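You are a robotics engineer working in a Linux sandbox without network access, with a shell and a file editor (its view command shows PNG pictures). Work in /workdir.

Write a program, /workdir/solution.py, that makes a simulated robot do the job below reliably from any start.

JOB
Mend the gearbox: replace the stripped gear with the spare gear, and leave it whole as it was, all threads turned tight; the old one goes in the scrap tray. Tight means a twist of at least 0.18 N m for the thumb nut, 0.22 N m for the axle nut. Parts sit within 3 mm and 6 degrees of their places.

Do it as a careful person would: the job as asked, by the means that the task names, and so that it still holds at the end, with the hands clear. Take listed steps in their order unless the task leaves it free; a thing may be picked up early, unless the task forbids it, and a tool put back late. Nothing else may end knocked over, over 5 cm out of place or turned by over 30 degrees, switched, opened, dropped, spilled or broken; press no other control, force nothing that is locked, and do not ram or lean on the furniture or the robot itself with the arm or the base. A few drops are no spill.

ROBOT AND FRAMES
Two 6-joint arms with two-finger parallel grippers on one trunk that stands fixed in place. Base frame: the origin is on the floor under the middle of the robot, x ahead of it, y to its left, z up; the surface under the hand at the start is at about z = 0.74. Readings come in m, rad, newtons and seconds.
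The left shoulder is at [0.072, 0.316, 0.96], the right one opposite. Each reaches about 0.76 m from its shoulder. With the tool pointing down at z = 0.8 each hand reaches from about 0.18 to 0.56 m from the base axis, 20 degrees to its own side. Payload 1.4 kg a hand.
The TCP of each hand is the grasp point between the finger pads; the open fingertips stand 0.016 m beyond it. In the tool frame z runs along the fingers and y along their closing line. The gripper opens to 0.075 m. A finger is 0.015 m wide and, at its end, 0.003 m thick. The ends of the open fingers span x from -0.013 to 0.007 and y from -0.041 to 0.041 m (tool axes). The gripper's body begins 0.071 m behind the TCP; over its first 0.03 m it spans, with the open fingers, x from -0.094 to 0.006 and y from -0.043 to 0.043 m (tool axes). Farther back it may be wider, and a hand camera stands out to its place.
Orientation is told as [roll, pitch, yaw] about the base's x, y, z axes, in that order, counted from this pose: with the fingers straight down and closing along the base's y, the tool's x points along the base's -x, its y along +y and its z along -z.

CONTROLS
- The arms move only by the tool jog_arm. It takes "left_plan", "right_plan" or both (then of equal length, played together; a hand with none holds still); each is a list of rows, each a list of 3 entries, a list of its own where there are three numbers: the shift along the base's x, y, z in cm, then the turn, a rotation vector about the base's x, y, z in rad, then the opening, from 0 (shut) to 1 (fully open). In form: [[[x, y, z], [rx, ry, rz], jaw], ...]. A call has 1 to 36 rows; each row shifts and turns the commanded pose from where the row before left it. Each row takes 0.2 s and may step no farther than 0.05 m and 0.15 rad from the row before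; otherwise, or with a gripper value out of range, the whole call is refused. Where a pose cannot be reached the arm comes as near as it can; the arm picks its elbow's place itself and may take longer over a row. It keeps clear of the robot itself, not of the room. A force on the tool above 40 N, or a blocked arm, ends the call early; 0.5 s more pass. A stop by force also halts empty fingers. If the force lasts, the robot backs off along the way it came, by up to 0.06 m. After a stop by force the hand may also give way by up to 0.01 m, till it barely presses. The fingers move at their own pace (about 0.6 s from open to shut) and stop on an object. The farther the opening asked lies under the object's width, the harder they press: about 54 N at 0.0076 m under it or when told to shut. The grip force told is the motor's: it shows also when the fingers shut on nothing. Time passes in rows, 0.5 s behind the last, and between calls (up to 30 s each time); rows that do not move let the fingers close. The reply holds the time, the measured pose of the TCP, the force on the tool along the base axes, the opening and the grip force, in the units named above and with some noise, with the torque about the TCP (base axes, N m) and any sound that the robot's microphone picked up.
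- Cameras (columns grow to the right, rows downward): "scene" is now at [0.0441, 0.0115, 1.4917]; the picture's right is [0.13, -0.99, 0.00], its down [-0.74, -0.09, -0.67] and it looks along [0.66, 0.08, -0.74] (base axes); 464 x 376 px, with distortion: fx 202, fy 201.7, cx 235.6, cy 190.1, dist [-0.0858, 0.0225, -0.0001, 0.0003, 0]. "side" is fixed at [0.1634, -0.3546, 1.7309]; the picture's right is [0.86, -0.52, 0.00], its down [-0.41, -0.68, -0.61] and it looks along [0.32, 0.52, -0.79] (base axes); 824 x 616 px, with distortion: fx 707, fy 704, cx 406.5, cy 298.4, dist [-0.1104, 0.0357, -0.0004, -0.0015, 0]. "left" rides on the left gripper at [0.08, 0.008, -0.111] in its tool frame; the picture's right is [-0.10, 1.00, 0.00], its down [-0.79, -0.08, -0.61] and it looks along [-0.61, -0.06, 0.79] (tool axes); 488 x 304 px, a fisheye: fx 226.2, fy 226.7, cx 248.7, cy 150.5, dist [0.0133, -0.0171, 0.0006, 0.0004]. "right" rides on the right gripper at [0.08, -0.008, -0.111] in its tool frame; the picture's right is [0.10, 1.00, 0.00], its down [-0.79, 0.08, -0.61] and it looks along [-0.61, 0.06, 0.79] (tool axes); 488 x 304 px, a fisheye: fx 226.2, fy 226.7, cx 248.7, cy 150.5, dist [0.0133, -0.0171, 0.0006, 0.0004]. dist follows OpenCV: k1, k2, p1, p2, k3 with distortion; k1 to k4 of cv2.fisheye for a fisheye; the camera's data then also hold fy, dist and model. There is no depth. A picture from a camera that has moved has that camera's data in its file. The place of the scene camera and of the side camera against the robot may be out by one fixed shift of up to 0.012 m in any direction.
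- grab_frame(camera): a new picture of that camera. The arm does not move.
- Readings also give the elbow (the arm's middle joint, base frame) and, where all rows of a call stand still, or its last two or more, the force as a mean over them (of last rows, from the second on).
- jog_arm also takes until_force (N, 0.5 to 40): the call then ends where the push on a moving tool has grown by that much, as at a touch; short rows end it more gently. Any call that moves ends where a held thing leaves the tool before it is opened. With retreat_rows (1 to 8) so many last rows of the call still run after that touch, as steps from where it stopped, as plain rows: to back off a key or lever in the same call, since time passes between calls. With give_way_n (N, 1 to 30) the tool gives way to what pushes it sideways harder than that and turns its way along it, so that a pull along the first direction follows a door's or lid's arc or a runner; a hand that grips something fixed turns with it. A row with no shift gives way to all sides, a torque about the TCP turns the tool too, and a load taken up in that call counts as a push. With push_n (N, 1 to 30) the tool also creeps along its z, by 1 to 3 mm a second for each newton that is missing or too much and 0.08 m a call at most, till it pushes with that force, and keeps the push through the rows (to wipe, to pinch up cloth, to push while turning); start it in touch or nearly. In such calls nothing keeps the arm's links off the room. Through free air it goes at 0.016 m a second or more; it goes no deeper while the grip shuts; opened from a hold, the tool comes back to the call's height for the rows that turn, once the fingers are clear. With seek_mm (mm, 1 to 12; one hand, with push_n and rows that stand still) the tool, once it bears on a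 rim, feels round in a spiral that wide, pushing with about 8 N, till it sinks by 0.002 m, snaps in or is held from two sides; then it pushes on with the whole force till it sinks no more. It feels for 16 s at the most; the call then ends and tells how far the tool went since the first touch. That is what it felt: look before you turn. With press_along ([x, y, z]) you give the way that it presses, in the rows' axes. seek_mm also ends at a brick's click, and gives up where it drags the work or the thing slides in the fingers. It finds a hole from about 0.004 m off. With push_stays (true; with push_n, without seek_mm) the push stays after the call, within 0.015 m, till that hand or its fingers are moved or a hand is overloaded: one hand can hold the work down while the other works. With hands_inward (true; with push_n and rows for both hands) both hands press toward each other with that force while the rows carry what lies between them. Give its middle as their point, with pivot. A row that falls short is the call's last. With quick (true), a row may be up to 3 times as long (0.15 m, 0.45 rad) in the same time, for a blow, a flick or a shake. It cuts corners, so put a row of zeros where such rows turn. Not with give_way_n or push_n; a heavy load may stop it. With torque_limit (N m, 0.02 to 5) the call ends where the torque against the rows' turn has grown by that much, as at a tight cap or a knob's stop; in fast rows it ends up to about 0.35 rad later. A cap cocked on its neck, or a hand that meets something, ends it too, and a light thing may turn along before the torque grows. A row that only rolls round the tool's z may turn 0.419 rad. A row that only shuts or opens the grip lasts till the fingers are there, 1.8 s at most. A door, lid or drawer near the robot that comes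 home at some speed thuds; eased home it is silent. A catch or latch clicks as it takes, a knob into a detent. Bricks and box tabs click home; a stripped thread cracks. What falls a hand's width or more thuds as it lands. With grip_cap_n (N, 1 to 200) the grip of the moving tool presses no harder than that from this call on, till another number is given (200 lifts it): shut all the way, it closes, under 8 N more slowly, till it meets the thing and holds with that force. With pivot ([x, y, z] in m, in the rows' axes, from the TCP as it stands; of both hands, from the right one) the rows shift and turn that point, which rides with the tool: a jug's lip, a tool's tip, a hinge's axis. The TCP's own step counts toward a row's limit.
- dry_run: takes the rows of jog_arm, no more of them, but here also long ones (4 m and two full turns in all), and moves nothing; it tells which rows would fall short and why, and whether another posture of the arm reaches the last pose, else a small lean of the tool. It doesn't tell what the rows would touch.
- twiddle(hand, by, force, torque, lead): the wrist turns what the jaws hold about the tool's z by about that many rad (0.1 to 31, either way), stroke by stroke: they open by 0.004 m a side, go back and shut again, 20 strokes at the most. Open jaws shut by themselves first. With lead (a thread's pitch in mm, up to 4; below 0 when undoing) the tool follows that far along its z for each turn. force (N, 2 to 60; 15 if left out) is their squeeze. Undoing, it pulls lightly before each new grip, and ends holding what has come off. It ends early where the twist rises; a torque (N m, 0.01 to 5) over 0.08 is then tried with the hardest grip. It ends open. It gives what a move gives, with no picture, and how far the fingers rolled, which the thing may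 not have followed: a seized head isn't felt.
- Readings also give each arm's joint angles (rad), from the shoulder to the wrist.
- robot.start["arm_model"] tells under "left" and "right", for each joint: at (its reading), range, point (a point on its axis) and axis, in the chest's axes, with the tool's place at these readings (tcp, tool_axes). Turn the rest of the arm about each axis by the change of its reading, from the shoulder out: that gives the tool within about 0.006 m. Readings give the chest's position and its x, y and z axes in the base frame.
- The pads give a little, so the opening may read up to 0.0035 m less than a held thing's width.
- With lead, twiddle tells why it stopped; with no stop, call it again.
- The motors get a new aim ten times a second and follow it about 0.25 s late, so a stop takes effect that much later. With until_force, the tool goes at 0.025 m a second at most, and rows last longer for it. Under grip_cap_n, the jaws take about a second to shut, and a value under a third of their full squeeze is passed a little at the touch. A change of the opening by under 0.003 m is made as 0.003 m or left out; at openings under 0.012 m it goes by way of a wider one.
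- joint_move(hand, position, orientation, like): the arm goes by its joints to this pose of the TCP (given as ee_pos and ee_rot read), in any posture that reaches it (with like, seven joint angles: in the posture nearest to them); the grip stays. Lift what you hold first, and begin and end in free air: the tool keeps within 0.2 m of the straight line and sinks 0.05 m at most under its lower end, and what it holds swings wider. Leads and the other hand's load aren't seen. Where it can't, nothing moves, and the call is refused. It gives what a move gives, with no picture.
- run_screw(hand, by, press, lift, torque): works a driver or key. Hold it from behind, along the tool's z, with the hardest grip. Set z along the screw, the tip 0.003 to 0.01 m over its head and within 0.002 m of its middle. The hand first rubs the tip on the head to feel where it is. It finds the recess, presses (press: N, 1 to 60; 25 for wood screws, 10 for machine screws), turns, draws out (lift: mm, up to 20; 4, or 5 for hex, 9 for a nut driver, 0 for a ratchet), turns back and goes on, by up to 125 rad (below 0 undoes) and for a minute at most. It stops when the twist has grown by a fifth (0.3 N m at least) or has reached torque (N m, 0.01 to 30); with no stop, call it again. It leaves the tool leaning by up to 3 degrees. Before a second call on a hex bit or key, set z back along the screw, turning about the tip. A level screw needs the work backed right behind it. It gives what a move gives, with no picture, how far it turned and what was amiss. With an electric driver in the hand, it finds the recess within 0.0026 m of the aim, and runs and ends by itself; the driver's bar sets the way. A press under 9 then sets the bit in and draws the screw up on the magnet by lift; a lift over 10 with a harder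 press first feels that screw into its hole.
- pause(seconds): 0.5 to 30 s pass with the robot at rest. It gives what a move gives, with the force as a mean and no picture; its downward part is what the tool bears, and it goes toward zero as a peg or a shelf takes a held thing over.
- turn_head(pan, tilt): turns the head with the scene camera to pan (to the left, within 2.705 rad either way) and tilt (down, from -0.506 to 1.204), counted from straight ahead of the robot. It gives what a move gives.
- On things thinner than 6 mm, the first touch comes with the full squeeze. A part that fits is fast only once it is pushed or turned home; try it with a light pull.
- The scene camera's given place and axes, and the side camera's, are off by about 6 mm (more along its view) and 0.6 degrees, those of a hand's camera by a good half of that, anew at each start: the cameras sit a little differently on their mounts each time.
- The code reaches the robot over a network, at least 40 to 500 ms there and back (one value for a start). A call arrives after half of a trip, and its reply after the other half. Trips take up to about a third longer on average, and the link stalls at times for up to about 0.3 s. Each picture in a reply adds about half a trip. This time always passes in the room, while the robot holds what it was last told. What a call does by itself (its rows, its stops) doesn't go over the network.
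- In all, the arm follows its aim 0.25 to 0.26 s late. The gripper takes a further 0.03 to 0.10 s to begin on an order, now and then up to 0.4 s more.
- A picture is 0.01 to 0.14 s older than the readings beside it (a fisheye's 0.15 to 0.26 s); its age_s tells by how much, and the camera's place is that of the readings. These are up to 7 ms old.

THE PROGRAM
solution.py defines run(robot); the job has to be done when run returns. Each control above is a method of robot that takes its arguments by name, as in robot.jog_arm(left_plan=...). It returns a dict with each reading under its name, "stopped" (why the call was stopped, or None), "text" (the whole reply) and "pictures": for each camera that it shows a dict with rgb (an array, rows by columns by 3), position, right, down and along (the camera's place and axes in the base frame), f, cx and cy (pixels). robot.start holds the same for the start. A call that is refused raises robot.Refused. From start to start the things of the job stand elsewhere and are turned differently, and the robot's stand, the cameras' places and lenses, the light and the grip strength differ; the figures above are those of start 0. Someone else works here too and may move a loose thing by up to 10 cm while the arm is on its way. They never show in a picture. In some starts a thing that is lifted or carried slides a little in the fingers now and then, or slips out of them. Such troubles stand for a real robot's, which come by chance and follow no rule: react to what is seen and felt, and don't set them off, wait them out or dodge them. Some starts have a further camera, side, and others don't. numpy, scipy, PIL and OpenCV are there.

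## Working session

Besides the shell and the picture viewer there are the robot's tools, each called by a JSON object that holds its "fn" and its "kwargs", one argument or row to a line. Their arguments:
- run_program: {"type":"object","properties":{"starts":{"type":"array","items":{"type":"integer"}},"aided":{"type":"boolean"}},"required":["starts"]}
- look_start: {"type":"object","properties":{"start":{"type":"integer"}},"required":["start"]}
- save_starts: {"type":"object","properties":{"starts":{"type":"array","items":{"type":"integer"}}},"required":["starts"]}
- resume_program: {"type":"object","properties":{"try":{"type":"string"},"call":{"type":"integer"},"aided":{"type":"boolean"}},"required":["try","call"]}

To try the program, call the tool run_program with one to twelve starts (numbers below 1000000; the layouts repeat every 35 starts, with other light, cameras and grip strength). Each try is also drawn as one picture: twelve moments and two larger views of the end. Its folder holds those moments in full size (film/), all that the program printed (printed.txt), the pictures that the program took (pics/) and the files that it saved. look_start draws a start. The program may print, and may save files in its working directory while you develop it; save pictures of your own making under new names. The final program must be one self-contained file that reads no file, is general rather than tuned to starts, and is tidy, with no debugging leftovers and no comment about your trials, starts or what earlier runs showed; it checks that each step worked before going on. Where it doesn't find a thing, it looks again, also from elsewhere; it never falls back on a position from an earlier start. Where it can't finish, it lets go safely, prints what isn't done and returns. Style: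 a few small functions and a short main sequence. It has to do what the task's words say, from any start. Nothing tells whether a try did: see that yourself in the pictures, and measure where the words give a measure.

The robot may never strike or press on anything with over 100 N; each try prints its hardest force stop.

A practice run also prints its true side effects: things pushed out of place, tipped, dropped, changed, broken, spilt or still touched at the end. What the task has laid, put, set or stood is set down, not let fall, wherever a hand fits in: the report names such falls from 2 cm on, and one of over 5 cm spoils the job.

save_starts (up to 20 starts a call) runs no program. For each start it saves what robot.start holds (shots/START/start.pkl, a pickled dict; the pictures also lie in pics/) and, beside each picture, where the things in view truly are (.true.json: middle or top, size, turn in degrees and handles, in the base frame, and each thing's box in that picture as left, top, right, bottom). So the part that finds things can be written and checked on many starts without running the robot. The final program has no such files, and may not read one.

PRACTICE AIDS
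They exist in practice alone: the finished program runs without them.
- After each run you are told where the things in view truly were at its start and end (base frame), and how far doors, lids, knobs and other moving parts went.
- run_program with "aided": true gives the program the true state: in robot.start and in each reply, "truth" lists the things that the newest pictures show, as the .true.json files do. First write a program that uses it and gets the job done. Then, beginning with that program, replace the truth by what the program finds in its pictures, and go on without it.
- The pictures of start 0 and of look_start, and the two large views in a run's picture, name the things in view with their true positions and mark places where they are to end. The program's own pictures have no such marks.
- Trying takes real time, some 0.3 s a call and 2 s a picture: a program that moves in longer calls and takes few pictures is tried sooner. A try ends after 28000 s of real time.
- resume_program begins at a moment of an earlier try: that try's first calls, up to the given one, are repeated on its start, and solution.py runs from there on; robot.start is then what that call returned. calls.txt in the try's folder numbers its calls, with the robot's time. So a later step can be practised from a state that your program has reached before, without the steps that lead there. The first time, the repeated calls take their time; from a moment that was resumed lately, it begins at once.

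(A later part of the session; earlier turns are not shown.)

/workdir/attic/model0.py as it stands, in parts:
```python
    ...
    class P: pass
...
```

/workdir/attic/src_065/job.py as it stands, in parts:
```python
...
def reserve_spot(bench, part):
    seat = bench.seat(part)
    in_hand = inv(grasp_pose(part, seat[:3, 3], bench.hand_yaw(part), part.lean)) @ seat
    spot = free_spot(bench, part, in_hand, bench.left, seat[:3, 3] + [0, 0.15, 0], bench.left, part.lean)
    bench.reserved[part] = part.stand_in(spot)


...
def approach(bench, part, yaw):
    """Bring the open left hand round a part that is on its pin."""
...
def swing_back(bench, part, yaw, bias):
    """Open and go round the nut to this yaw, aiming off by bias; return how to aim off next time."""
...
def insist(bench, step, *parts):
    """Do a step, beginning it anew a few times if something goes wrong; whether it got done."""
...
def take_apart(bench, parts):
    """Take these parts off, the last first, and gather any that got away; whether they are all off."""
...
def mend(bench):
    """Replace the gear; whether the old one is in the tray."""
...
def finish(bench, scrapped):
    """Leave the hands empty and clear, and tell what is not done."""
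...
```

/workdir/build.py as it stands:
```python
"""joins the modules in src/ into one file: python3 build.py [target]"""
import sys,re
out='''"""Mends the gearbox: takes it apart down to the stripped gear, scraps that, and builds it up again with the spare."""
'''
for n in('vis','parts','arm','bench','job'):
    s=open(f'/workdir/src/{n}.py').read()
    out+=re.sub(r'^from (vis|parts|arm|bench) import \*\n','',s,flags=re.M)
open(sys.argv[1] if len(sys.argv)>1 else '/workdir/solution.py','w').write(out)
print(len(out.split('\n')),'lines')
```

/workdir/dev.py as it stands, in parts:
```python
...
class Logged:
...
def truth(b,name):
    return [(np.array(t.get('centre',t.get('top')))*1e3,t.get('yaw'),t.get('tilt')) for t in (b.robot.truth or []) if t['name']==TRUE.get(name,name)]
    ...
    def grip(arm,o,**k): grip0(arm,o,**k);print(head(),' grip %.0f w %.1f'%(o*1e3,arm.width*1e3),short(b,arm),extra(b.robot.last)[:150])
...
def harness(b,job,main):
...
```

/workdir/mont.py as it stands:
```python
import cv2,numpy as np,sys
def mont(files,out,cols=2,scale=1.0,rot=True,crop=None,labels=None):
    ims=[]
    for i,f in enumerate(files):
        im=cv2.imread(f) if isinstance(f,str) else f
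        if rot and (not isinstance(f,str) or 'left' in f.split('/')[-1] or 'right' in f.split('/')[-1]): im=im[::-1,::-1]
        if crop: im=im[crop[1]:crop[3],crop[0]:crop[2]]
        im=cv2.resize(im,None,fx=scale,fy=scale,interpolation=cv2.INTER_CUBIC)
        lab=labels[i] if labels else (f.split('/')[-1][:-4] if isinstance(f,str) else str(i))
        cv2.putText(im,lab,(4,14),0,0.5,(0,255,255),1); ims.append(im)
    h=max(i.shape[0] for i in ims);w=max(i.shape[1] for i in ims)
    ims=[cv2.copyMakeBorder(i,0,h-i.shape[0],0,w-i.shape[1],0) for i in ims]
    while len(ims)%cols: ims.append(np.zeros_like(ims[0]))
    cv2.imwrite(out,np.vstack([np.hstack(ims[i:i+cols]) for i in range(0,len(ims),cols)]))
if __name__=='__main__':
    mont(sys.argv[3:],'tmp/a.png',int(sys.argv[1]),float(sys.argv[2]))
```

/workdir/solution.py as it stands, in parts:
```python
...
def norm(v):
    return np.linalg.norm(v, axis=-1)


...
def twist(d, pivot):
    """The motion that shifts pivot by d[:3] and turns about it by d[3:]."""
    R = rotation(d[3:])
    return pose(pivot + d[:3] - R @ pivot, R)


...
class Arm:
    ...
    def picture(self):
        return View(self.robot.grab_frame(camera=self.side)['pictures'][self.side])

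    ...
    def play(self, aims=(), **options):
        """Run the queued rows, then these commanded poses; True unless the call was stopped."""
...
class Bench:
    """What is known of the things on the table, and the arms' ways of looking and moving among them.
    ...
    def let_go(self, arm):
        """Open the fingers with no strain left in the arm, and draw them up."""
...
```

{"fn": "run_program", "kwargs": {
  "starts": [251,252,253,254,255,256,257,258,259,260,261,262]
}}

```text
start 251: the program ran to its end; ended at 2368 s after 1014 calls; force stops 0; side effects: none; picture: runs/065_start251/film.png
truly, at the start (base frame, m): spare gear middle [0.334, 0.198, 0.754], turned 144.0 degrees; output gear middle [0.457, 0.25, 0.827], turned -90.0 degrees; drive wheel middle [0.457, 0.25, 0.854], turned -90.0 degrees; bearing bridge middle [0.457, 0.217, 0.809], turned -90.0 degrees; spacer middle [0.457, 0.25, 0.877], turned -90.0 degrees; thumb nut middle [0.457, 0.298, 0.821], turned -90.0 degrees; thumb nut middle [0.457, 0.137, 0.821], turned -90.0 degrees; axle nut middle [0.457, 0.25, 0.891], turned -90.0 degrees; stripped gear middle [0.457, 0.207, 0.786], turned -90.0 degrees; scrap tray top [0.474, -0.041, 0.744], turned 86.0 degrees; scrap tray middle [0.474, -0.041, 0.754], turned 86.0 degrees
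truly, at the end (base frame, m): spare gear middle [0.457, 0.207, 0.786], turned 90.0 degrees; output gear middle [0.457, 0.25, 0.827], turned -30.0 degrees; drive wheel middle [0.456, 0.25, 0.854], turned -90.0 degrees; bearing bridge middle [0.457, 0.218, 0.809], turned -90.0 degrees; spacer middle [0.457, 0.25, 0.877], turned -150.0 degrees; thumb nut middle [0.457, 0.298, 0.821], turned 125.0 degrees; thumb nut middle [0.457, 0.137, 0.821], turned -16.0 degrees; axle nut middle [0.457, 0.25, 0.891], turned 10.0 degrees; stripped gear middle [0.478, -0.042, 0.758], turned -54.0 degrees; scrap tray top [0.474, -0.041, 0.744], turned 86.0 degrees; scrap tray middle [0.474, -0.041, 0.754], turned 86.0 degrees

start 252: the program ran to its end; ended at 2480 s after 985 calls; force stops 0; side effects: none; picture: runs/065_start252/film.png
truly, at the start (base frame, m): spare gear middle [0.474, 0.105, 0.754], turned 133.0 degrees; output gear middle [0.457, 0.35, 0.827], turned -90.0 degrees; drive wheel middle [0.457, 0.35, 0.854], turned -90.0 degrees; bearing bridge middle [0.457, 0.317, 0.809], turned -90.0 degrees; spacer middle [0.457, 0.35, 0.877], turned -90.0 degrees; thumb nut middle [0.457, 0.398, 0.821], turned -90.0 degrees; thumb nut middle [0.457, 0.237, 0.821], turned -90.0 degrees; axle nut middle [0.457, 0.35, 0.891], turned -90.0 degrees; stripped gear middle [0.457, 0.307, 0.786], turned -90.0 degrees; scrap tray top [0.662, 0.099, 0.744], turned -69.0 degrees
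truly, at the end (base frame, m): spare gear middle [0.457, 0.307, 0.786], turned 125.0 degrees; output gear middle [0.457, 0.35, 0.827], turned -90.0 degrees; drive wheel middle [0.457, 0.35, 0.854], turned -89.0 degrees; bearing bridge middle [0.457, 0.317, 0.809], turned -90.0 degrees; spacer middle [0.457, 0.35, 0.877], turned -91.0 degrees; thumb nut middle [0.457, 0.398, 0.821], turned -88.0 degrees; thumb nut middle [0.457, 0.237, 0.821], turned -74.0 degrees; axle nut middle [0.457, 0.35, 0.891], turned -53.0 degrees; stripped gear middle [0.664, 0.097, 0.758], turned 111.0 degrees; scrap tray top [0.662, 0.099, 0.744], turned -69.0 degrees

start 253: the program ran to its end; ended at 2564 s after 1109 calls; force stops 0; side effects: none; picture: runs/065_start253/film.png
truly, at the start (base frame, m): spare gear middle [0.619, 0.119, 0.754], turned 88.0 degrees; output gear middle [0.507, 0.25, 0.827], turned -90.0 degrees; drive wheel middle [0.507, 0.25, 0.854], turned -90.0 degrees; bearing bridge middle [0.507, 0.217, 0.809], turned -90.0 degrees; spacer middle [0.507, 0.25, 0.877], turned -90.0 degrees; thumb nut middle [0.507, 0.298, 0.821], turned -90.0 degrees; thumb nut middle [0.507, 0.137, 0.821], turned -90.0 degrees; axle nut middle [0.507, 0.25, 0.891], turned -90.0 degrees; stripped gear middle [0.507, 0.207, 0.786], turned -90.0 degrees; scrap tray top [0.628, -0.15, 0.744], turned -106.0 degrees; scrap tray middle [0.628, -0.15, 0.754], turned -106.0 degrees
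truly, at the end (base frame, m): spare gear middle [0.507, 0.207, 0.786], turned 161.0 degrees; output gear middle [0.507, 0.25, 0.827], turned -90.0 degrees; drive wheel middle [0.507, 0.249, 0.854], turned -90.0 degrees; bearing bridge middle [0.508, 0.217, 0.809], turned -90.0 degrees; spacer middle [0.507, 0.25, 0.877], turned 30.0 degrees; thumb nut middle [0.507, 0.298, 0.821], turned 9.0 degrees; thumb nut middle [0.507, 0.137, 0.821], turned 64.0 degrees; axle nut middle [0.507, 0.25, 0.891], turned -59.0 degrees; stripped gear middle [0.632, -0.15, 0.758], turned -40.0 degrees; scrap tray top [0.628, -0.15, 0.744], turned -106.0 degrees; scrap tray middle [0.628, -0.15, 0.754], turned -106.0 degrees
Trouble: the spacer left the fingers.
Trouble: the spacer left the fingers.
Trouble: the bridge left the fingers.

start 254: the program ran to its end; ended at 2701 s after 1184 calls; force stops 0; side effects: none; picture: runs/065_start254/film.png
truly, at the start (base frame, m): spare gear middle [0.685, 0.093, 0.754], turned 82.0 degrees; output gear middle [0.507, 0.15, 0.827], turned -90.0 degrees; drive wheel middle [0.507, 0.15, 0.854], turned -90.0 degrees; bearing bridge middle [0.507, 0.117, 0.809], turned -90.0 degrees; spacer middle [0.507, 0.15, 0.877], turned -90.0 degrees; thumb nut middle [0.507, 0.198, 0.821], turned -90.0 degrees; thumb nut middle [0.507, 0.037, 0.821], turned -90.0 degrees; axle nut middle [0.507, 0.15, 0.891], turned -90.0 degrees; stripped gear middle [0.507, 0.107, 0.786], turned -90.0 degrees; scrap tray top [0.491, -0.151, 0.744], turned -175.0 degrees; scrap tray middle [0.491, -0.151, 0.754], turned -175.0 degrees
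truly, at the end (base frame, m): spare gear middle [0.507, 0.107, 0.786], turned 53.0 degrees; output gear middle [0.507, 0.15, 0.827], turned -89.0 degrees; drive wheel middle [0.507, 0.15, 0.854], turned -89.0 degrees; bearing bridge middle [0.507, 0.118, 0.809], turned -90.0 degrees; spacer middle [0.507, 0.15, 0.877], turned -34.0 degrees; thumb nut middle [0.507, 0.198, 0.821], turned -105.0 degrees; thumb nut middle [0.507, 0.037, 0.821], turned -124.0 degrees; axle nut middle [0.507, 0.15, 0.891], turned -6.0 degrees; stripped gear middle [0.492, -0.149, 0.758], turned -96.0 degrees; scrap tray top [0.491, -0.151, 0.744], turned -175.0 degrees; scrap tray middle [0.491, -0.151, 0.754], turned -175.0 degrees

start 255: the program ran to its end; ended at 2802 s after 1013 calls; force stops 0; side effects: none; picture: runs/065_start255/film.png
truly, at the start (base frame, m): spare gear middle [0.532, 0.148, 0.754], turned -83.0 degrees; output gear middle [0.457, 0.35, 0.827], turned -90.0 degrees; drive wheel middle [0.457, 0.35, 0.854], turned -90.0 degrees; bearing bridge middle [0.457, 0.317, 0.809], turned -90.0 degrees; spacer middle [0.457, 0.35, 0.877], turned -90.0 degrees; thumb nut middle [0.457, 0.237, 0.821], turned -90.0 degrees; axle nut middle [0.457, 0.35, 0.891], turned -90.0 degrees; stripped gear middle [0.457, 0.307, 0.786], turned -90.0 degrees; scrap tray top [0.55, -0.09, 0.744], turned -61.0 degrees; scrap tray middle [0.55, -0.09, 0.754], turned -61.0 degrees
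truly, at the end (base frame, m): spare gear middle [0.457, 0.307, 0.786], turned -55.0 degrees; output gear middle [0.457, 0.35, 0.827], turned -90.0 degrees; drive wheel middle [0.457, 0.349, 0.854], turned -90.0 degrees; bearing bridge middle [0.457, 0.318, 0.809], turned -90.0 degrees; spacer middle [0.457, 0.35, 0.877], turned -90.0 degrees; thumb nut middle [0.457, 0.237, 0.821], turned -73.0 degrees; axle nut middle [0.457, 0.35, 0.891], turned -170.0 degrees; stripped gear middle [0.553, -0.093, 0.758], turned -20.0 degrees; scrap tray top [0.55, -0.09, 0.744], turned -61.0 degrees; scrap tray middle [0.55, -0.09, 0.754], turned -61.0 degrees

start 256: the program ran to its end; ended at 2515 s after 1111 calls; force stops 0; side effects: none; picture: runs/065_start256/film.png
truly, at the start (base frame, m): spare gear middle [0.403, 0.156, 0.754], turned -5.0 degrees; output gear middle [0.507, 0.25, 0.827], turned -90.0 degrees; drive wheel middle [0.507, 0.25, 0.854], turned -90.0 degrees; bearing bridge middle [0.507, 0.217, 0.809], turned -90.0 degrees; spacer middle [0.507, 0.25, 0.877], turned -90.0 degrees; thumb nut middle [0.507, 0.298, 0.821], turned -90.0 degrees; thumb nut middle [0.507, 0.137, 0.821], turned -90.0 degrees; axle nut middle [0.507, 0.25, 0.891], turned -90.0 degrees; stripped gear middle [0.507, 0.207, 0.786], turned -90.0 degrees; scrap tray top [0.603, -0.067, 0.744], turned -38.0 degrees; scrap tray middle [0.603, -0.067, 0.754], turned -38.0 degrees
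truly, at the end (base frame, m): spare gear middle [0.507, 0.207, 0.786], turned -54.0 degrees; output gear middle [0.507, 0.25, 0.827], turned -90.0 degrees; drive wheel middle [0.507, 0.249, 0.854], turned -90.0 degrees; bearing bridge middle [0.508, 0.217, 0.809], turned -90.0 degrees; spacer middle [0.507, 0.25, 0.877], turned -90.0 degrees; thumb nut middle [0.507, 0.137, 0.821], turned 11.0 degrees; axle nut middle [0.507, 0.25, 0.891], turned -159.0 degrees; stripped gear middle [0.605, -0.067, 0.758], turned -2.0 degrees; scrap tray top [0.603, -0.067, 0.744], turned -38.0 degrees; scrap tray middle [0.603, -0.067, 0.754], turned -38.0 degrees

start 257: the program ran to its end; ended at 2405 s after 1065 calls; force stops 0; side effects: none; picture: runs/065_start257/film.png
truly, at the start (base frame, m): spare gear middle [0.625, 0.154, 0.754], turned 139.0 degrees; output gear middle [0.457, 0.3, 0.827], turned -90.0 degrees; drive wheel middle [0.457, 0.3, 0.854], turned -90.0 degrees; bearing bridge middle [0.457, 0.267, 0.809], turned -90.0 degrees; spacer middle [0.457, 0.3, 0.877], turned -90.0 degrees; thumb nut middle [0.457, 0.348, 0.821], turned -90.0 degrees; thumb nut middle [0.457, 0.187, 0.821], turned -90.0 degrees; axle nut middle [0.457, 0.3, 0.891], turned -90.0 degrees; stripped gear middle [0.457, 0.257, 0.786], turned -90.0 degrees; scrap tray top [0.513, -0.202, 0.744], turned -80.0 degrees; scrap tray middle [0.513, -0.202, 0.754], turned -80.0 degrees; leaflet middle [0.847, 0.231, 0.873], turned -89.0 degrees
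truly, at the end (base frame, m): spare gear middle [0.457, 0.257, 0.786], turned -162.0 degrees; output gear middle [0.457, 0.3, 0.827], turned -90.0 degrees; drive wheel middle [0.457, 0.299, 0.854], turned -90.0 degrees; bearing bridge middle [0.457, 0.268, 0.809], turned -90.0 degrees; spacer middle [0.457, 0.3, 0.877], turned -90.0 degrees; thumb nut middle [0.457, 0.187, 0.821], turned 12.0 degrees; axle nut middle [0.457, 0.3, 0.891], turned 12.0 degrees; stripped gear middle [0.513, -0.205, 0.758], turned -115.0 degrees; scrap tray top [0.513, -0.202, 0.744], turned -80.0 degrees; scrap tray middle [0.513, -0.202, 0.754], turned -80.0 degrees

start 258: the program ran to its end; ended at 2528 s after 1057 calls; force stops 0; side effects: none; picture: runs/065_start258/film.png
truly, at the start (base frame, m): spare gear middle [0.616, 0.068, 0.754], turned 104.0 degrees; output gear middle [0.507, 0.25, 0.827], turned -90.0 degrees; drive wheel middle [0.507, 0.25, 0.854], turned -90.0 degrees; bearing bridge middle [0.507, 0.217, 0.809], turned -90.0 degrees; spacer middle [0.507, 0.25, 0.877], turned -90.0 degrees; thumb nut middle [0.507, 0.298, 0.821], turned -90.0 degrees; thumb nut middle [0.507, 0.137, 0.821], turned -90.0 degrees; axle nut middle [0.507, 0.25, 0.891], turned -90.0 degrees; stripped gear middle [0.507, 0.207, 0.786], turned -90.0 degrees; scrap tray top [0.505, -0.188, 0.744], turned -108.0 degrees; scrap tray middle [0.505, -0.188, 0.754], turned -108.0 degrees
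truly, at the end (base frame, m): spare gear middle [0.507, 0.207, 0.786], turned -18.0 degrees; output gear middle [0.507, 0.25, 0.827], turned -90.0 degrees; drive wheel middle [0.507, 0.25, 0.854], turned -90.0 degrees; bearing bridge middle [0.507, 0.217, 0.809], turned -90.0 degrees; spacer middle [0.508, 0.25, 0.877], turned -120.0 degrees; thumb nut middle [0.507, 0.137, 0.821], turned 63.0 degrees; axle nut middle [0.507, 0.25, 0.891], turned -108.0 degrees; stripped gear middle [0.512, -0.19, 0.758], turned 1.0 degrees; scrap tray top [0.505, -0.188, 0.744], turned -108.0 degrees; scrap tray middle [0.505, -0.188, 0.754], turned -108.0 degrees

start 259: the program ran to its end; ended at 2291 s after 973 calls; force stops 0; side effects: none; picture: runs/065_start259/film.png
truly, at the start (base frame, m): spare gear middle [0.555, 0.181, 0.754], turned -102.0 degrees; output gear middle [0.457, 0.3, 0.827], turned -90.0 degrees; drive wheel middle [0.457, 0.3, 0.854], turned -90.0 degrees; bearing bridge middle [0.457, 0.267, 0.809], turned -90.0 degrees; spacer middle [0.457, 0.3, 0.877], turned -90.0 degrees; thumb nut middle [0.457, 0.348, 0.821], turned -90.0 degrees; thumb nut middle [0.457, 0.187, 0.821], turned -90.0 degrees; axle nut middle [0.457, 0.3, 0.891], turned -90.0 degrees; stripped gear middle [0.457, 0.257, 0.786], turned -90.0 degrees; scrap tray top [0.567, -0.194, 0.744], turned -58.0 degrees; scrap tray middle [0.567, -0.194, 0.754], turned -58.0 degrees; leaflet middle [0.743, 0.24, 0.873], turned -79.0 degrees
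truly, at the end (base frame, m): spare gear middle [0.457, 0.257, 0.786], turned -54.0 degrees; output gear middle [0.457, 0.3, 0.827], turned -90.0 degrees; drive wheel middle [0.457, 0.3, 0.854], turned -90.0 degrees; bearing bridge middle [0.456, 0.268, 0.809], turned -90.0 degrees; spacer middle [0.456, 0.3, 0.877], turned -90.0 degrees; thumb nut middle [0.457, 0.348, 0.821], turned -45.0 degrees; thumb nut middle [0.457, 0.187, 0.821], turned 162.0 degrees; axle nut middle [0.457, 0.3, 0.891], turned -53.0 degrees; stripped gear middle [0.569, -0.194, 0.758], turned -92.0 degrees; scrap tray top [0.567, -0.194, 0.744], turned -58.0 degrees; scrap tray middle [0.567, -0.194, 0.754], turned -58.0 degrees

start 260: the program ran to its end; ended at 2874 s after 1308 calls; force stops 0; side effects: none; picture: runs/065_start260/film.png
truly, at the start (base frame, m): spare gear middle [0.599, 0.049, 0.754], turned 1.0 degrees; output gear middle [0.457, 0.25, 0.827], turned -90.0 degrees; drive wheel middle [0.457, 0.25, 0.854], turned -90.0 degrees; bearing bridge middle [0.457, 0.217, 0.809], turned -90.0 degrees; spacer middle [0.457, 0.25, 0.877], turned -90.0 degrees; thumb nut middle [0.457, 0.298, 0.821], turned -90.0 degrees; thumb nut middle [0.457, 0.137, 0.821], turned -90.0 degrees; axle nut middle [0.457, 0.25, 0.891], turned -90.0 degrees; stripped gear middle [0.457, 0.207, 0.786], turned -90.0 degrees; scrap tray top [0.48, -0.238, 0.744], turned -60.0 degrees; scrap tray middle [0.48, -0.238, 0.754], turned -60.0 degrees
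truly, at the end (base frame, m): spare gear middle [0.457, 0.207, 0.786], turned 17.0 degrees; output gear middle [0.457, 0.25, 0.827], turned -90.0 degrees; drive wheel middle [0.458, 0.25, 0.854], turned -90.0 degrees; bearing bridge middle [0.458, 0.218, 0.809], turned -90.0 degrees; spacer middle [0.457, 0.251, 0.877], turned -62.0 degrees; thumb nut middle [0.457, 0.137, 0.821], turned 11.0 degrees; axle nut middle [0.457, 0.25, 0.891], turned -145.0 degrees; stripped gear middle [0.475, -0.239, 0.758], turned -133.0 degrees; scrap tray top [0.48, -0.238, 0.744], turned -60.0 degrees; scrap tray middle [0.48, -0.238, 0.754], turned -60.0 degrees
Trouble: the wheel left the fingers.
Trouble: the far thumb nut left the fingers.

start 261: the program ran to its end; ended at 2559 s after 1084 calls; force stops 0; side effects: none; picture: runs/065_start261/film.png
truly, at the start (base frame, m): spare gear middle [0.516, -0.016, 0.754], turned 25.0 degrees; output gear middle [0.507, 0.3, 0.827], turned -90.0 degrees; drive wheel middle [0.507, 0.3, 0.854], turned -90.0 degrees; bearing bridge middle [0.507, 0.267, 0.809], turned -90.0 degrees; spacer middle [0.507, 0.3, 0.877], turned -90.0 degrees; thumb nut middle [0.507, 0.187, 0.821], turned -90.0 degrees; axle nut middle [0.507, 0.3, 0.891], turned -90.0 degrees; stripped gear middle [0.507, 0.257, 0.786], turned -90.0 degrees; scrap tray top [0.539, -0.163, 0.744], turned -122.0 degrees; scrap tray middle [0.539, -0.163, 0.754], turned -122.0 degrees
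truly, at the end (base frame, m): spare gear middle [0.507, 0.257, 0.786], turned 17.0 degrees; output gear middle [0.507, 0.3, 0.827], turned -90.0 degrees; drive wheel middle [0.508, 0.299, 0.854], turned -90.0 degrees; bearing bridge middle [0.507, 0.268, 0.809], turned -90.0 degrees; spacer middle [0.507, 0.301, 0.877], turned -104.0 degrees; thumb nut middle [0.507, 0.187, 0.821], turned -130.0 degrees; axle nut middle [0.507, 0.3, 0.891], turned 16.0 degrees; stripped gear middle [0.531, -0.154, 0.758], turned -49.0 degrees; scrap tray top [0.539, -0.163, 0.744], turned -122.0 degrees; scrap tray middle [0.539, -0.163, 0.754], turned -122.0 degrees

start 262: the program ran to its end; ended at 2581 s after 1055 calls; force stops 0; side effects: none; picture: runs/065_start262/film.png
truly, at the start (base frame, m): spare gear middle [0.339, 0.182, 0.754], turned -68.0 degrees; output gear middle [0.457, 0.25, 0.827], turned -90.0 degrees; drive wheel middle [0.457, 0.25, 0.854], turned -90.0 degrees; bearing bridge middle [0.457, 0.217, 0.809], turned -90.0 degrees; spacer middle [0.457, 0.25, 0.877], turned -90.0 degrees; thumb nut middle [0.457, 0.298, 0.821], turned -90.0 degrees; thumb nut middle [0.457, 0.137, 0.821], turned -90.0 degrees; axle nut middle [0.457, 0.25, 0.891], turned -90.0 degrees; stripped gear middle [0.457, 0.207, 0.786], turned -90.0 degrees; scrap tray top [0.557, -0.217, 0.744], turned -91.0 degrees; scrap tray middle [0.557, -0.217, 0.754], turned -91.0 degrees; leaflet middle [0.78, 0.182, 0.873], turned -99.0 degrees
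truly, at the end (base frame, m): spare gear middle [0.457, 0.207, 0.786], turned -91.0 degrees; output gear middle [0.457, 0.25, 0.827], turned -89.0 degrees; drive wheel middle [0.456, 0.25, 0.854], turned -89.0 degrees; bearing bridge middle [0.457, 0.217, 0.809], turned -90.0 degrees; spacer middle [0.457, 0.25, 0.877], turned -61.0 degrees; thumb nut middle [0.457, 0.298, 0.821], turned -74.0 degrees; thumb nut middle [0.457, 0.137, 0.821], turned -69.0 degrees; axle nut middle [0.457, 0.25, 0.891], turned -110.0 degrees; stripped gear middle [0.563, -0.213, 0.758], turned -18.0 degrees; scrap tray top [0.557, -0.217, 0.744], turned -91.0 degrees; scrap tray middle [0.557, -0.217, 0.754], turned -91.0 degrees
```

```bash
cd /workdir/tmp; cat farnut.py harness_end.py
```

```text
"""farnut.py run axle_x,axle_y ...: for each try, the last pictures that look at the far stud's place before the wheel is on"""
from unaided import *
import re,os
from mont import mont
ims,labels=[],[]
dirs=sorted(glob.glob(f'/workdir/runs/{sys.argv[1]}_start*'))
for d,a in zip(dirs,sys.argv[2:]):
    run=d.split('/')[-1];ax,ay=map(float,a.split(','))
    names=sorted((f.split('/')[-1][:-4] for f in glob.glob(d+'/pics/*_left.png')),key=lambda s:int(s.split('_')[0]))
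    c=np.array([ax,ay+.048,.822]);best=None
    for n in names[int(.5*len(names)):]:
        p=json.load(open(f'{d}/pics/{n}.json'));T=cam(p)@inv(MOUNTS['left'])
        # the hand over the near stud: last such picture
        if norm(T[:2,3]-[ax,ay+.048])<.025 and T[2,3]<.885: best=n
    if best is None: continue
    k=names.index(best)
    for n in names[k:k+1]:
        V=View(picture(run,n));im=(255*np.clip(V.rgb[...,::-1]/235,0,1)**.7).astype(np.uint8)
        ims.append(np.ascontiguousarray(im[::-1,::-1]));labels.append(run[-3:]+' '+n)
mont(ims,'/workdir/tmp/a.png',4,0.8,labels=labels)
"""practice only: resumed at a try's end, measures the three nuts' twists (the reading at which each truly begins to turn on)"""
import sys;sys.path.insert(0,'/workdir')
from dev import *
import job,pickle
def tyaw(b,part):
    b.left.picture()
    return ([t[1] for t in truth(b,part.name) if np.linalg.norm(t[0][:2]/1e3-part.T[:2,3])<.02]+[np.nan])[0]
def probe(b,part):
    arm=b.left;last,first=part.span
    job.approach(b,part,first);y0=tyaw(b,part)
    arm.grip(0,grip_cap_n=200)
    start,out=arm.reading,[]
    for a in 0.025*np.arange(0,20):
        if a: arm.play([job.twist(np.r_[0,0,0,0,0,-a],part.T[:3,3])@start]*3)
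        d=(y0-tyaw(b,part)+180)%360-180;out.append('%.0f:%.2f'%(d,arm.torque[2]))
        if d>=2 or arm.torque[2]>.55: break
    print('PROBE',part.name,'at',y0,'turned:read',' '.join(out))
    b.let_go(arm)
def run(robot):
    s0=pickle.load(open('/workdir/shots/0/start.pkl','rb'))
    r=Logged(robot);r.start={**s0,**robot.start}
    b=job.Bench(r);P=b.parts
    job.wake(b,b.left);job.find_gearbox(b);job.square_up(b)
    for n in job.ORDER: job.plan_hold(b,P[n])
    for n in('near thumb nut','axle nut'): job.insist(b,probe,P[n])
    job.reserve_spot(b,P['wheel'])
    for n in('axle nut','spacer','wheel'): job.insist(b,job.put_aside,P[n])
    job.insist(b,probe,P['far thumb nut'])
```

```bash
cd /workdir/tmp; python3 farnut.py 065 .457,.25 .457,.35 .507,.25 .507,.15 .457,.35 .507,.25 .457,.3 .507,.25 .457,.3 .457,.25 .507,.3 .457,.25
```

```text
(no output)
```

View /workdir/tmp/a.png

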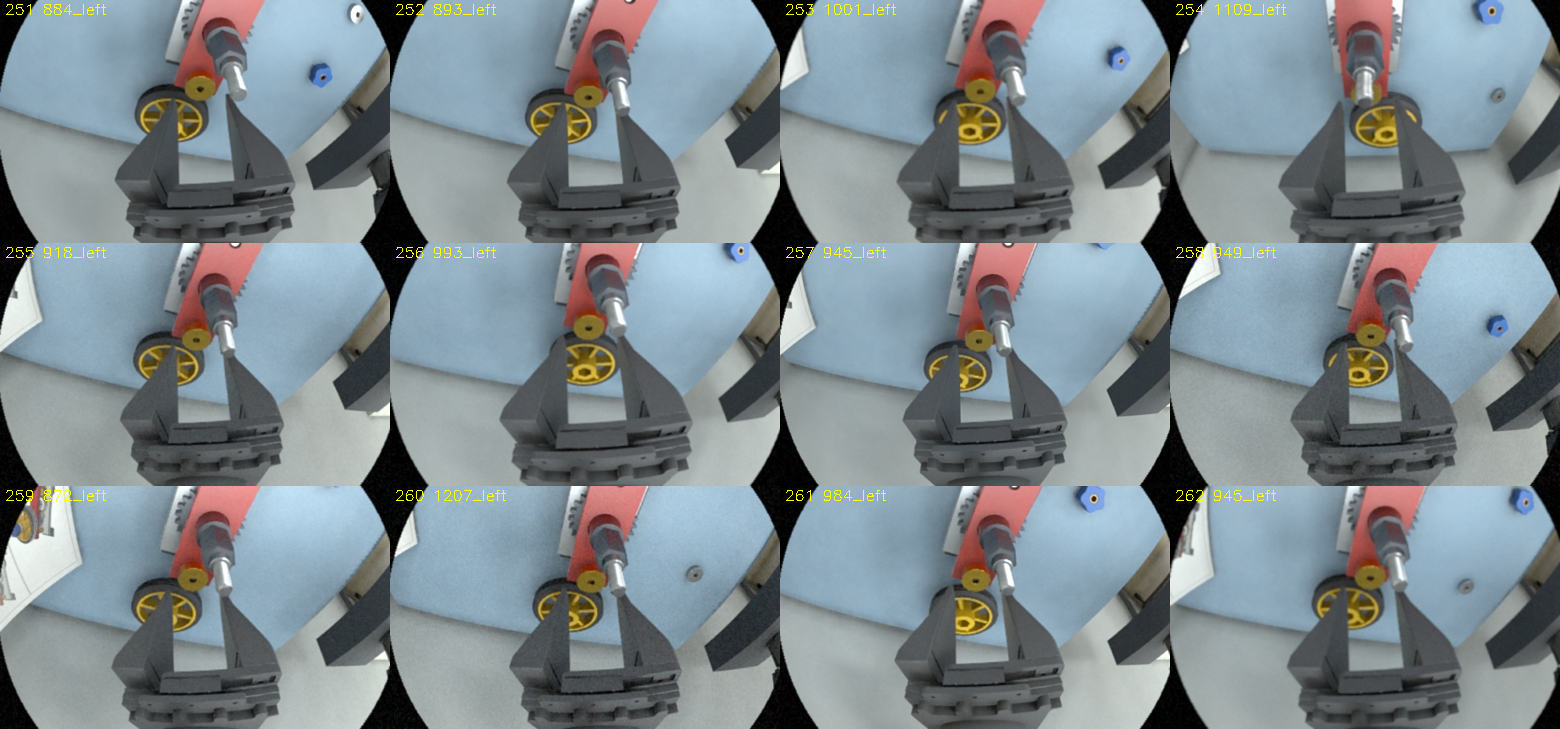

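```bash
cd /workdir; cp tmp/harness_end.py solution.py
```

```text
(no output)
```

{"fn": "resume_program", "kwargs": {
  "try": "065_start261",
  "call": 1084,
  "aided": true
}}

```text
start 261: the program ran to its end; ended at 3009 s after 227 calls; force stops 0; side effects: none; picture: runs/066_start261/film.png
truly, at the start (base frame, m): spare gear middle [0.516, -0.016, 0.754], turned 25.0 degrees; output gear middle [0.507, 0.3, 0.827], turned -90.0 degrees; drive wheel middle [0.507, 0.3, 0.854], turned -90.0 degrees; bearing bridge middle [0.507, 0.267, 0.809], turned -90.0 degrees; spacer middle [0.507, 0.3, 0.877], turned -90.0 degrees; thumb nut middle [0.507, 0.187, 0.821], turned -90.0 degrees; axle nut middle [0.507, 0.3, 0.891], turned -90.0 degrees; stripped gear middle [0.507, 0.257, 0.786], turned -90.0 degrees; scrap tray top [0.539, -0.163, 0.744], turned -122.0 degrees; scrap tray middle [0.539, -0.163, 0.754], turned -122.0 degrees
truly, at the end (base frame, m): spare gear middle [0.507, 0.257, 0.786], turned 17.0 degrees; output gear middle [0.507, 0.3, 0.827], turned -90.0 degrees; drive wheel middle [0.482, 0.48, 0.758], turned -5.0 degrees; bearing bridge middle [0.507, 0.268, 0.809], turned -90.0 degrees; spacer middle [0.416, 0.383, 0.744], turned -155.0 degrees; thumb nut middle [0.507, 0.348, 0.821], turned -166.0 degrees; thumb nut middle [0.507, 0.187, 0.821], turned -132.0 degrees; axle nut middle [0.376, 0.303, 0.749], turned 80.0 degrees; stripped gear middle [0.531, -0.154, 0.758], turned -49.0 degrees; scrap tray top [0.539, -0.163, 0.744], turned -122.0 degrees; scrap tray middle [0.539, -0.163, 0.754], turned -122.0 degrees; leaflet middle [0.867, 0.086, 0.873], turned -99.0 degrees
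PROBE near thumb nut at -130.0 turned:read 0:0.05 0:0.16 0:0.32 0:0.42 1:0.38 1:0.36 1:0.29 1:0.30 1:0.26 1:0.26 1:0.20 1:0.27 2:0.27
PROBE axle nut at 16.0 turned:read 0:-0.04 0:0.07 0:0.21 0:0.24 0:0.46 1:0.69
PROBE far thumb nut at -164.0 turned:read 0:-0.07 0:0.15 0:0.26 1:0.28 1:0.20 1:0.18 1:0.25 1:0.30 1:0.36 1:0.40 2:0.40
```

{"fn": "resume_program", "kwargs": {
  "try": "065_start255",
  "call": 1013,
  "aided": true
}}

```text
start 255: the program ran to its end; ended at 3295 s after 194 calls; force stops 0; side effects: none; picture: runs/067_start255/film.png
truly, at the start (base frame, m): spare gear middle [0.532, 0.148, 0.754], turned -83.0 degrees; output gear middle [0.457, 0.35, 0.827], turned -90.0 degrees; drive wheel middle [0.457, 0.35, 0.854], turned -90.0 degrees; bearing bridge middle [0.457, 0.317, 0.809], turned -90.0 degrees; spacer middle [0.457, 0.35, 0.877], turned -90.0 degrees; thumb nut middle [0.457, 0.237, 0.821], turned -90.0 degrees; axle nut middle [0.457, 0.35, 0.891], turned -90.0 degrees; stripped gear middle [0.457, 0.307, 0.786], turned -90.0 degrees; scrap tray top [0.55, -0.09, 0.744], turned -61.0 degrees; scrap tray middle [0.55, -0.09, 0.754], turned -61.0 degrees
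truly, at the end (base frame, m): spare gear middle [0.457, 0.307, 0.786], turned -55.0 degrees; output gear middle [0.457, 0.35, 0.827], turned -90.0 degrees; drive wheel middle [0.46, 0.519, 0.758], turned 29.0 degrees; bearing bridge middle [0.457, 0.318, 0.809], turned -90.0 degrees; spacer middle [0.356, 0.282, 0.744], turned 90.0 degrees; thumb nut middle [0.457, 0.398, 0.821], turned -30.0 degrees; thumb nut middle [0.457, 0.237, 0.821], turned -75.0 degrees; axle nut middle [0.339, 0.396, 0.749], turned -169.0 degrees; stripped gear middle [0.553, -0.093, 0.758], turned -20.0 degrees; scrap tray top [0.55, -0.09, 0.744], turned -61.0 degrees; leaflet middle [0.823, 0.293, 0.873], turned -85.0 degrees; scrap tray middle [0.55, -0.09, 0.754], turned -61.0 degrees
PROBE near thumb nut at -73.0 turned:read 0:0.08 0:0.19 0:0.30 1:0.47 1:0.56
PROBE axle nut at -170.0 turned:read 0:-0.05 0:0.14 0:0.33 0:0.53 1:0.68
PROBE far thumb nut at -29.0 turned:read 0:-0.09 0:0.18 0:0.37 0:0.49 1:0.61
```

```bash
cd /workdir; python3 build.py; cmp solution.py attic/solution_065.py
```

```text
1952 lines
```

```bash
cd /workdir; cat tmp/harness_seat.py tmp/harness_twist.py; cat runs/058_*/printed.txt | cut -c1-700; grep -h PROBE runs/060_start226/*.txt | cut -c1-250 | head -20
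```

```text
"""practice only: resumed at a try's end, finds how far each nut was turned past its seat, by its true angle"""
import sys;sys.path.insert(0,'/workdir')
from dev import *
import job, pickle
def tyaw(b,part):
    b.left.picture()
    return [t[1] for t in truth(b,part.name) if np.linalg.norm(t[0][:2]/1e3-part.T[:2,3])<.02]
def sweep(b,part,sign,n,stop=None):
    arm=b.left;before=tyaw(b,part)
    arm.grip(0,grip_cap_n=200)
    start,out=arm.reading,[];after=tyaw(b,part)
    for a in 0.04*np.arange(1,n+1):
        arm.play([job.twist(np.r_[0,0,0,0,0,sign*a],part.T[:3,3])@start]*3)
        out.append('%.0f/%s:%.2f'%(np.degrees(job.wrapped(job.yaw_of(arm.reading)-job.yaw_of(start))),'%.0f'%(tyaw(b,part)+[np.nan])[0],abs(arm.torque[2])))
        if stop and arm.torque[2]>stop: break
    print(part.name,'undo' if sign>0 else 'tighten','open',before,'shut',after,' '.join(out))
def measure(b,part,start):
    first,last=part.span
    job.approach(b,part,start)
    sweep(b,part,1,20)
    job.swing_back(b,part,min(start+1,last),np.zeros(3))
    sweep(b,part,-1,28,0.52)
    b.let_go(b.left)
def run(robot):
    s0=pickle.load(open('/workdir/shots/0/start.pkl','rb'))
    r=Logged(robot);r.start={**s0,**robot.start}
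    b=job.Bench(r);P=b.parts
    job.wake(b,b.left);job.find_gearbox(b);job.square_up(b)
    for n in job.ORDER: job.plan_hold(b,P[n])
    job.reserve_spot(b,P['wheel'])
    for n in('axle nut','spacer','wheel'): job.insist(b,job.put_aside,P[n])
    measure(b,P['far thumb nut'],P['far thumb nut'].span[0]+.2)
    measure(b,P['near thumb nut'],0.)
"""practice only: the whole job, with each nut's twist measured at several stages (the reading at which it truly begins to turn on)"""
import sys;sys.path.insert(0,'/workdir')
from dev import *
import job
notes=[]
def tyaw(b,part):
    b.left.picture()
    return ([t[1] for t in truth(b,part.name) if np.linalg.norm(t[0][:2]/1e3-part.T[:2,3])<.02]+[np.nan])[0]
def probe(b,part,tag):
    arm=b.left;last,first=part.span
    job.approach(b,part,first);y0=tyaw(b,part)
    arm.grip(0,grip_cap_n=200)
    start,out,seen=arm.reading,[],[]
    for a in 0.025*np.arange(0,20):
        if a: arm.play([job.twist(np.r_[0,0,0,0,0,-a],part.T[:3,3])@start]*3)
        d=(y0-tyaw(b,part)+180)%360-180;seen.append(arm.torque[2]);out.append('%.0f:%.2f'%(d,arm.torque[2]))
        if d>=2 or arm.torque[2]>.55: break
    print('PROBE',tag,part.name,y0,' '.join(out))
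    notes.append('%s %s %.2f/%.0f'%(tag,part.name.split()[0],max(seen),d))
    b.let_go(arm)
def run(robot):
    b=job.Bench(Logged(robot));P=b.parts;far,near,axle=P['far thumb nut'],P['near thumb nut'],P['axle nut']
    look=lambda part,tag:job.insist(b,lambda b,part:probe(b,part,tag),part)
    def clamp(b):
        look(far,'A');job.insist(b,job.retighten,far)
        look(near,'B');job.insist(b,job.retighten,near)
        look(far,'C');save(b,'clamped')
    job.clamp_bridge=clamp
    def main():
        job.finish(b,job.mend(b))
        if axle in b.mounted:
            look(near,'D');look(axle,'E');job.reserve_spot(b,P['wheel'])
            if job.take_apart(b,[P[n] for n in('wheel','spacer','axle nut')]): look(far,'F')
    try: harness(b,job,main)
    finally: print('TWISTS (read/turned):',' | '.join(notes))
far thumb nut undo open [-21.0] shut [-21.0] 0/-21:0.20 3/-18:0.22 5/-16:0.16 7/-13:0.11 10/-11:0.11 12/-8:0.10 15/-6:0.11 17/-3:0.08 20/-1:0.06 22/1:0.06 24/4:0.07 26/6:0.03 29/8:0.07 31/11:0.07 34/13:0.06 36/16:0.03 38/17:0.06 41/20:0.08 43/23:0.10 45/25:0.07
far thumb nut tighten open [25.0] shut [25.0] -1/24:0.02 -4/21:0.06 -6/19:0.06 -8/16:0.09 -10/14:0.06 -13/12:0.11 -15/9:0.09 -17/7:0.08 -20/5:0.05 -22/2:0.04 -24/0:0.06 -27/-3:0.03 -29/-5:0.08 -31/-7:0.07 -33/-9:0.12 -35/-12:0.14 -37/-14:0.16 -39/-16:0.16 -42/-18:0.24 -44/-20:0.26 -46/-23:0.34 -48/-25:0.39 -50/-27:0.40 -51/-28:0.42 -53/-30:0.47 -55/-32:0.49 -57/-34:0.55
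near thumb nut undo open [94.0] shut [94.0] 0/94:0.17 2/95:0.30 4/95:0.39 6/95:0.36 8/96:0.48 10/99:0.46 13/101:0.38 16/104:0.32 18/106:0.25 21/109:0.22 23/112:0.20 26/114:0.15 28/117:0.14 31/119:0.13 33/121:0.10 36/124:0.10 38/126:0.05 40/129:0.07 43/131:0.03 45/134:0.04
near thumb nut tighten open [135.0] shut [135.0] -1/135:0.09 -3/132:0.06 -6/130:0.07 -8/128:0.06 -10/125:0.10 -12/124:0.09 -15/121:0.07 -17/119:0.12 -19/117:0.13 -21/115:0.17 -23/113:0.18 -25/111:0.23 -27/109:0.25 -30/107:0.26 -32/105:0.32 -34/105:0.35 -36/104:0.26 -39/104:0.16 -41/104:0.23 -43/104:0.33 -45/103:0.37 -47/101:0.49 -49/100:0.49 -51/98:0.46 -53/96:0.54
PROBE A far thumb nut -95.0 0:0.00 0:0.17 0:0.31 1:0.32 2:0.38
PROBE B near thumb nut 45.0 0:-0.07 0:0.17 0:0.27 1:0.46 2:0.53
PROBE C far thumb nut -105.0 0:0.02 0:0.17 0:0.29 0:0.24 0:0.24 0:0.18 0:0.19 1:0.23 1:0.30 1:0.33 1:0.39 2:0.47
PROBE D near thumb nut 41.0 0:-0.08 0:0.15 1:0.38 1:0.50 2:0.59
PROBE E axle nut -78.0 0:0.12 1:0.19 1:0.36 1:0.53 1:0.70
PROBE F far thumb nut -107.0 0:-0.09 0:0.12 0:0.27 0:0.30 0:0.24 0:0.29 0:0.26 0:0.14 0:0.24 1:0.30 1:0.28 1:0.36 1:0.49 2:0.46
```

```bash
cd /workdir; cat > tmp/harness_undo.py <<'EOF'
"""practice only: the whole job, then each nut is undone in small steps to find how far past its seat it was left"""
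import sys;sys.path.insert(0,'/workdir')
from dev import *
import job
notes=[]
def tyaw(b,part):
    b.left.picture()
    return ([t[1] for t in truth(b,part.name) if np.linalg.norm(t[0][:2]/1e3-part.T[:2,3])<.02]+[np.nan])[0]
def sweep(b,part,sign,y0,done):
    arm=b.left;arm.grip(0,grip_cap_n=200);start,out=arm.reading,[]
    for a in 0.05*np.arange(1,23):
        arm.play([job.twist(np.r_[0,0,0,0,0,sign*a],part.T[:3,3])@start]*3)
        out.append(((tyaw(b,part)-y0+180)%360-180,abs(arm.torque[2])))
        if done(out): break
    print('SWEEP',part.name,sign,' '.join('%.0f:%.2f'%o for o in out));return np.array(out)
def measure(b,part,restore):
    first,last=part.span;start=first+.1 if last-first<2 else -.5
    job.approach(b,part,start);y0=tyaw(b,part)
    o=sweep(b,part,1,y0,lambda out:out[-1][0]>46)
    m=o[o[:,0]>=2];fits=[]
    for seat in np.arange(3,50,.5):
        A=np.c_[np.ones(len(m)),np.maximum(0,seat-m[:,0])];c=np.linalg.lstsq(A,m[:,1],rcond=None)[0];fits.append((np.abs(A@c-m[:,1]).sum(),seat,*c))
    _,seat,floor,slope=min(fits);notes.append('%s peak %.2f floor %.2f past seat %.0f slope %.3f twist %.2f'%(part.name.split()[0],o[:,1].max(),floor,seat,slope,seat*slope))
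    if restore:
        job.swing_back(b,part,start+1,np.zeros(3));sweep(b,part,-1,y0,lambda out:out[-1][0]<=1)
    b.let_go(b.left)
def run(robot):
    b=job.Bench(Logged(robot));P=b.parts;far,near,axle=P['far thumb nut'],P['near thumb nut'],P['axle nut']
    look=lambda part,restore:job.insist(b,lambda b,part:measure(b,part,restore),part)
    def main():
        job.finish(b,job.mend(b))
        if axle in b.mounted:
            look(near,True);look(axle,False);job.reserve_spot(b,P['wheel'])
            if job.take_apart(b,[P[n] for n in('wheel','spacer','axle nut')]): look(far,False)
    try: harness(b,job,main)
    finally: print('TWISTS:',' | '.join(notes))
EOF
cp tmp/harness_undo.py solution.py
```

```text
(no output)
```

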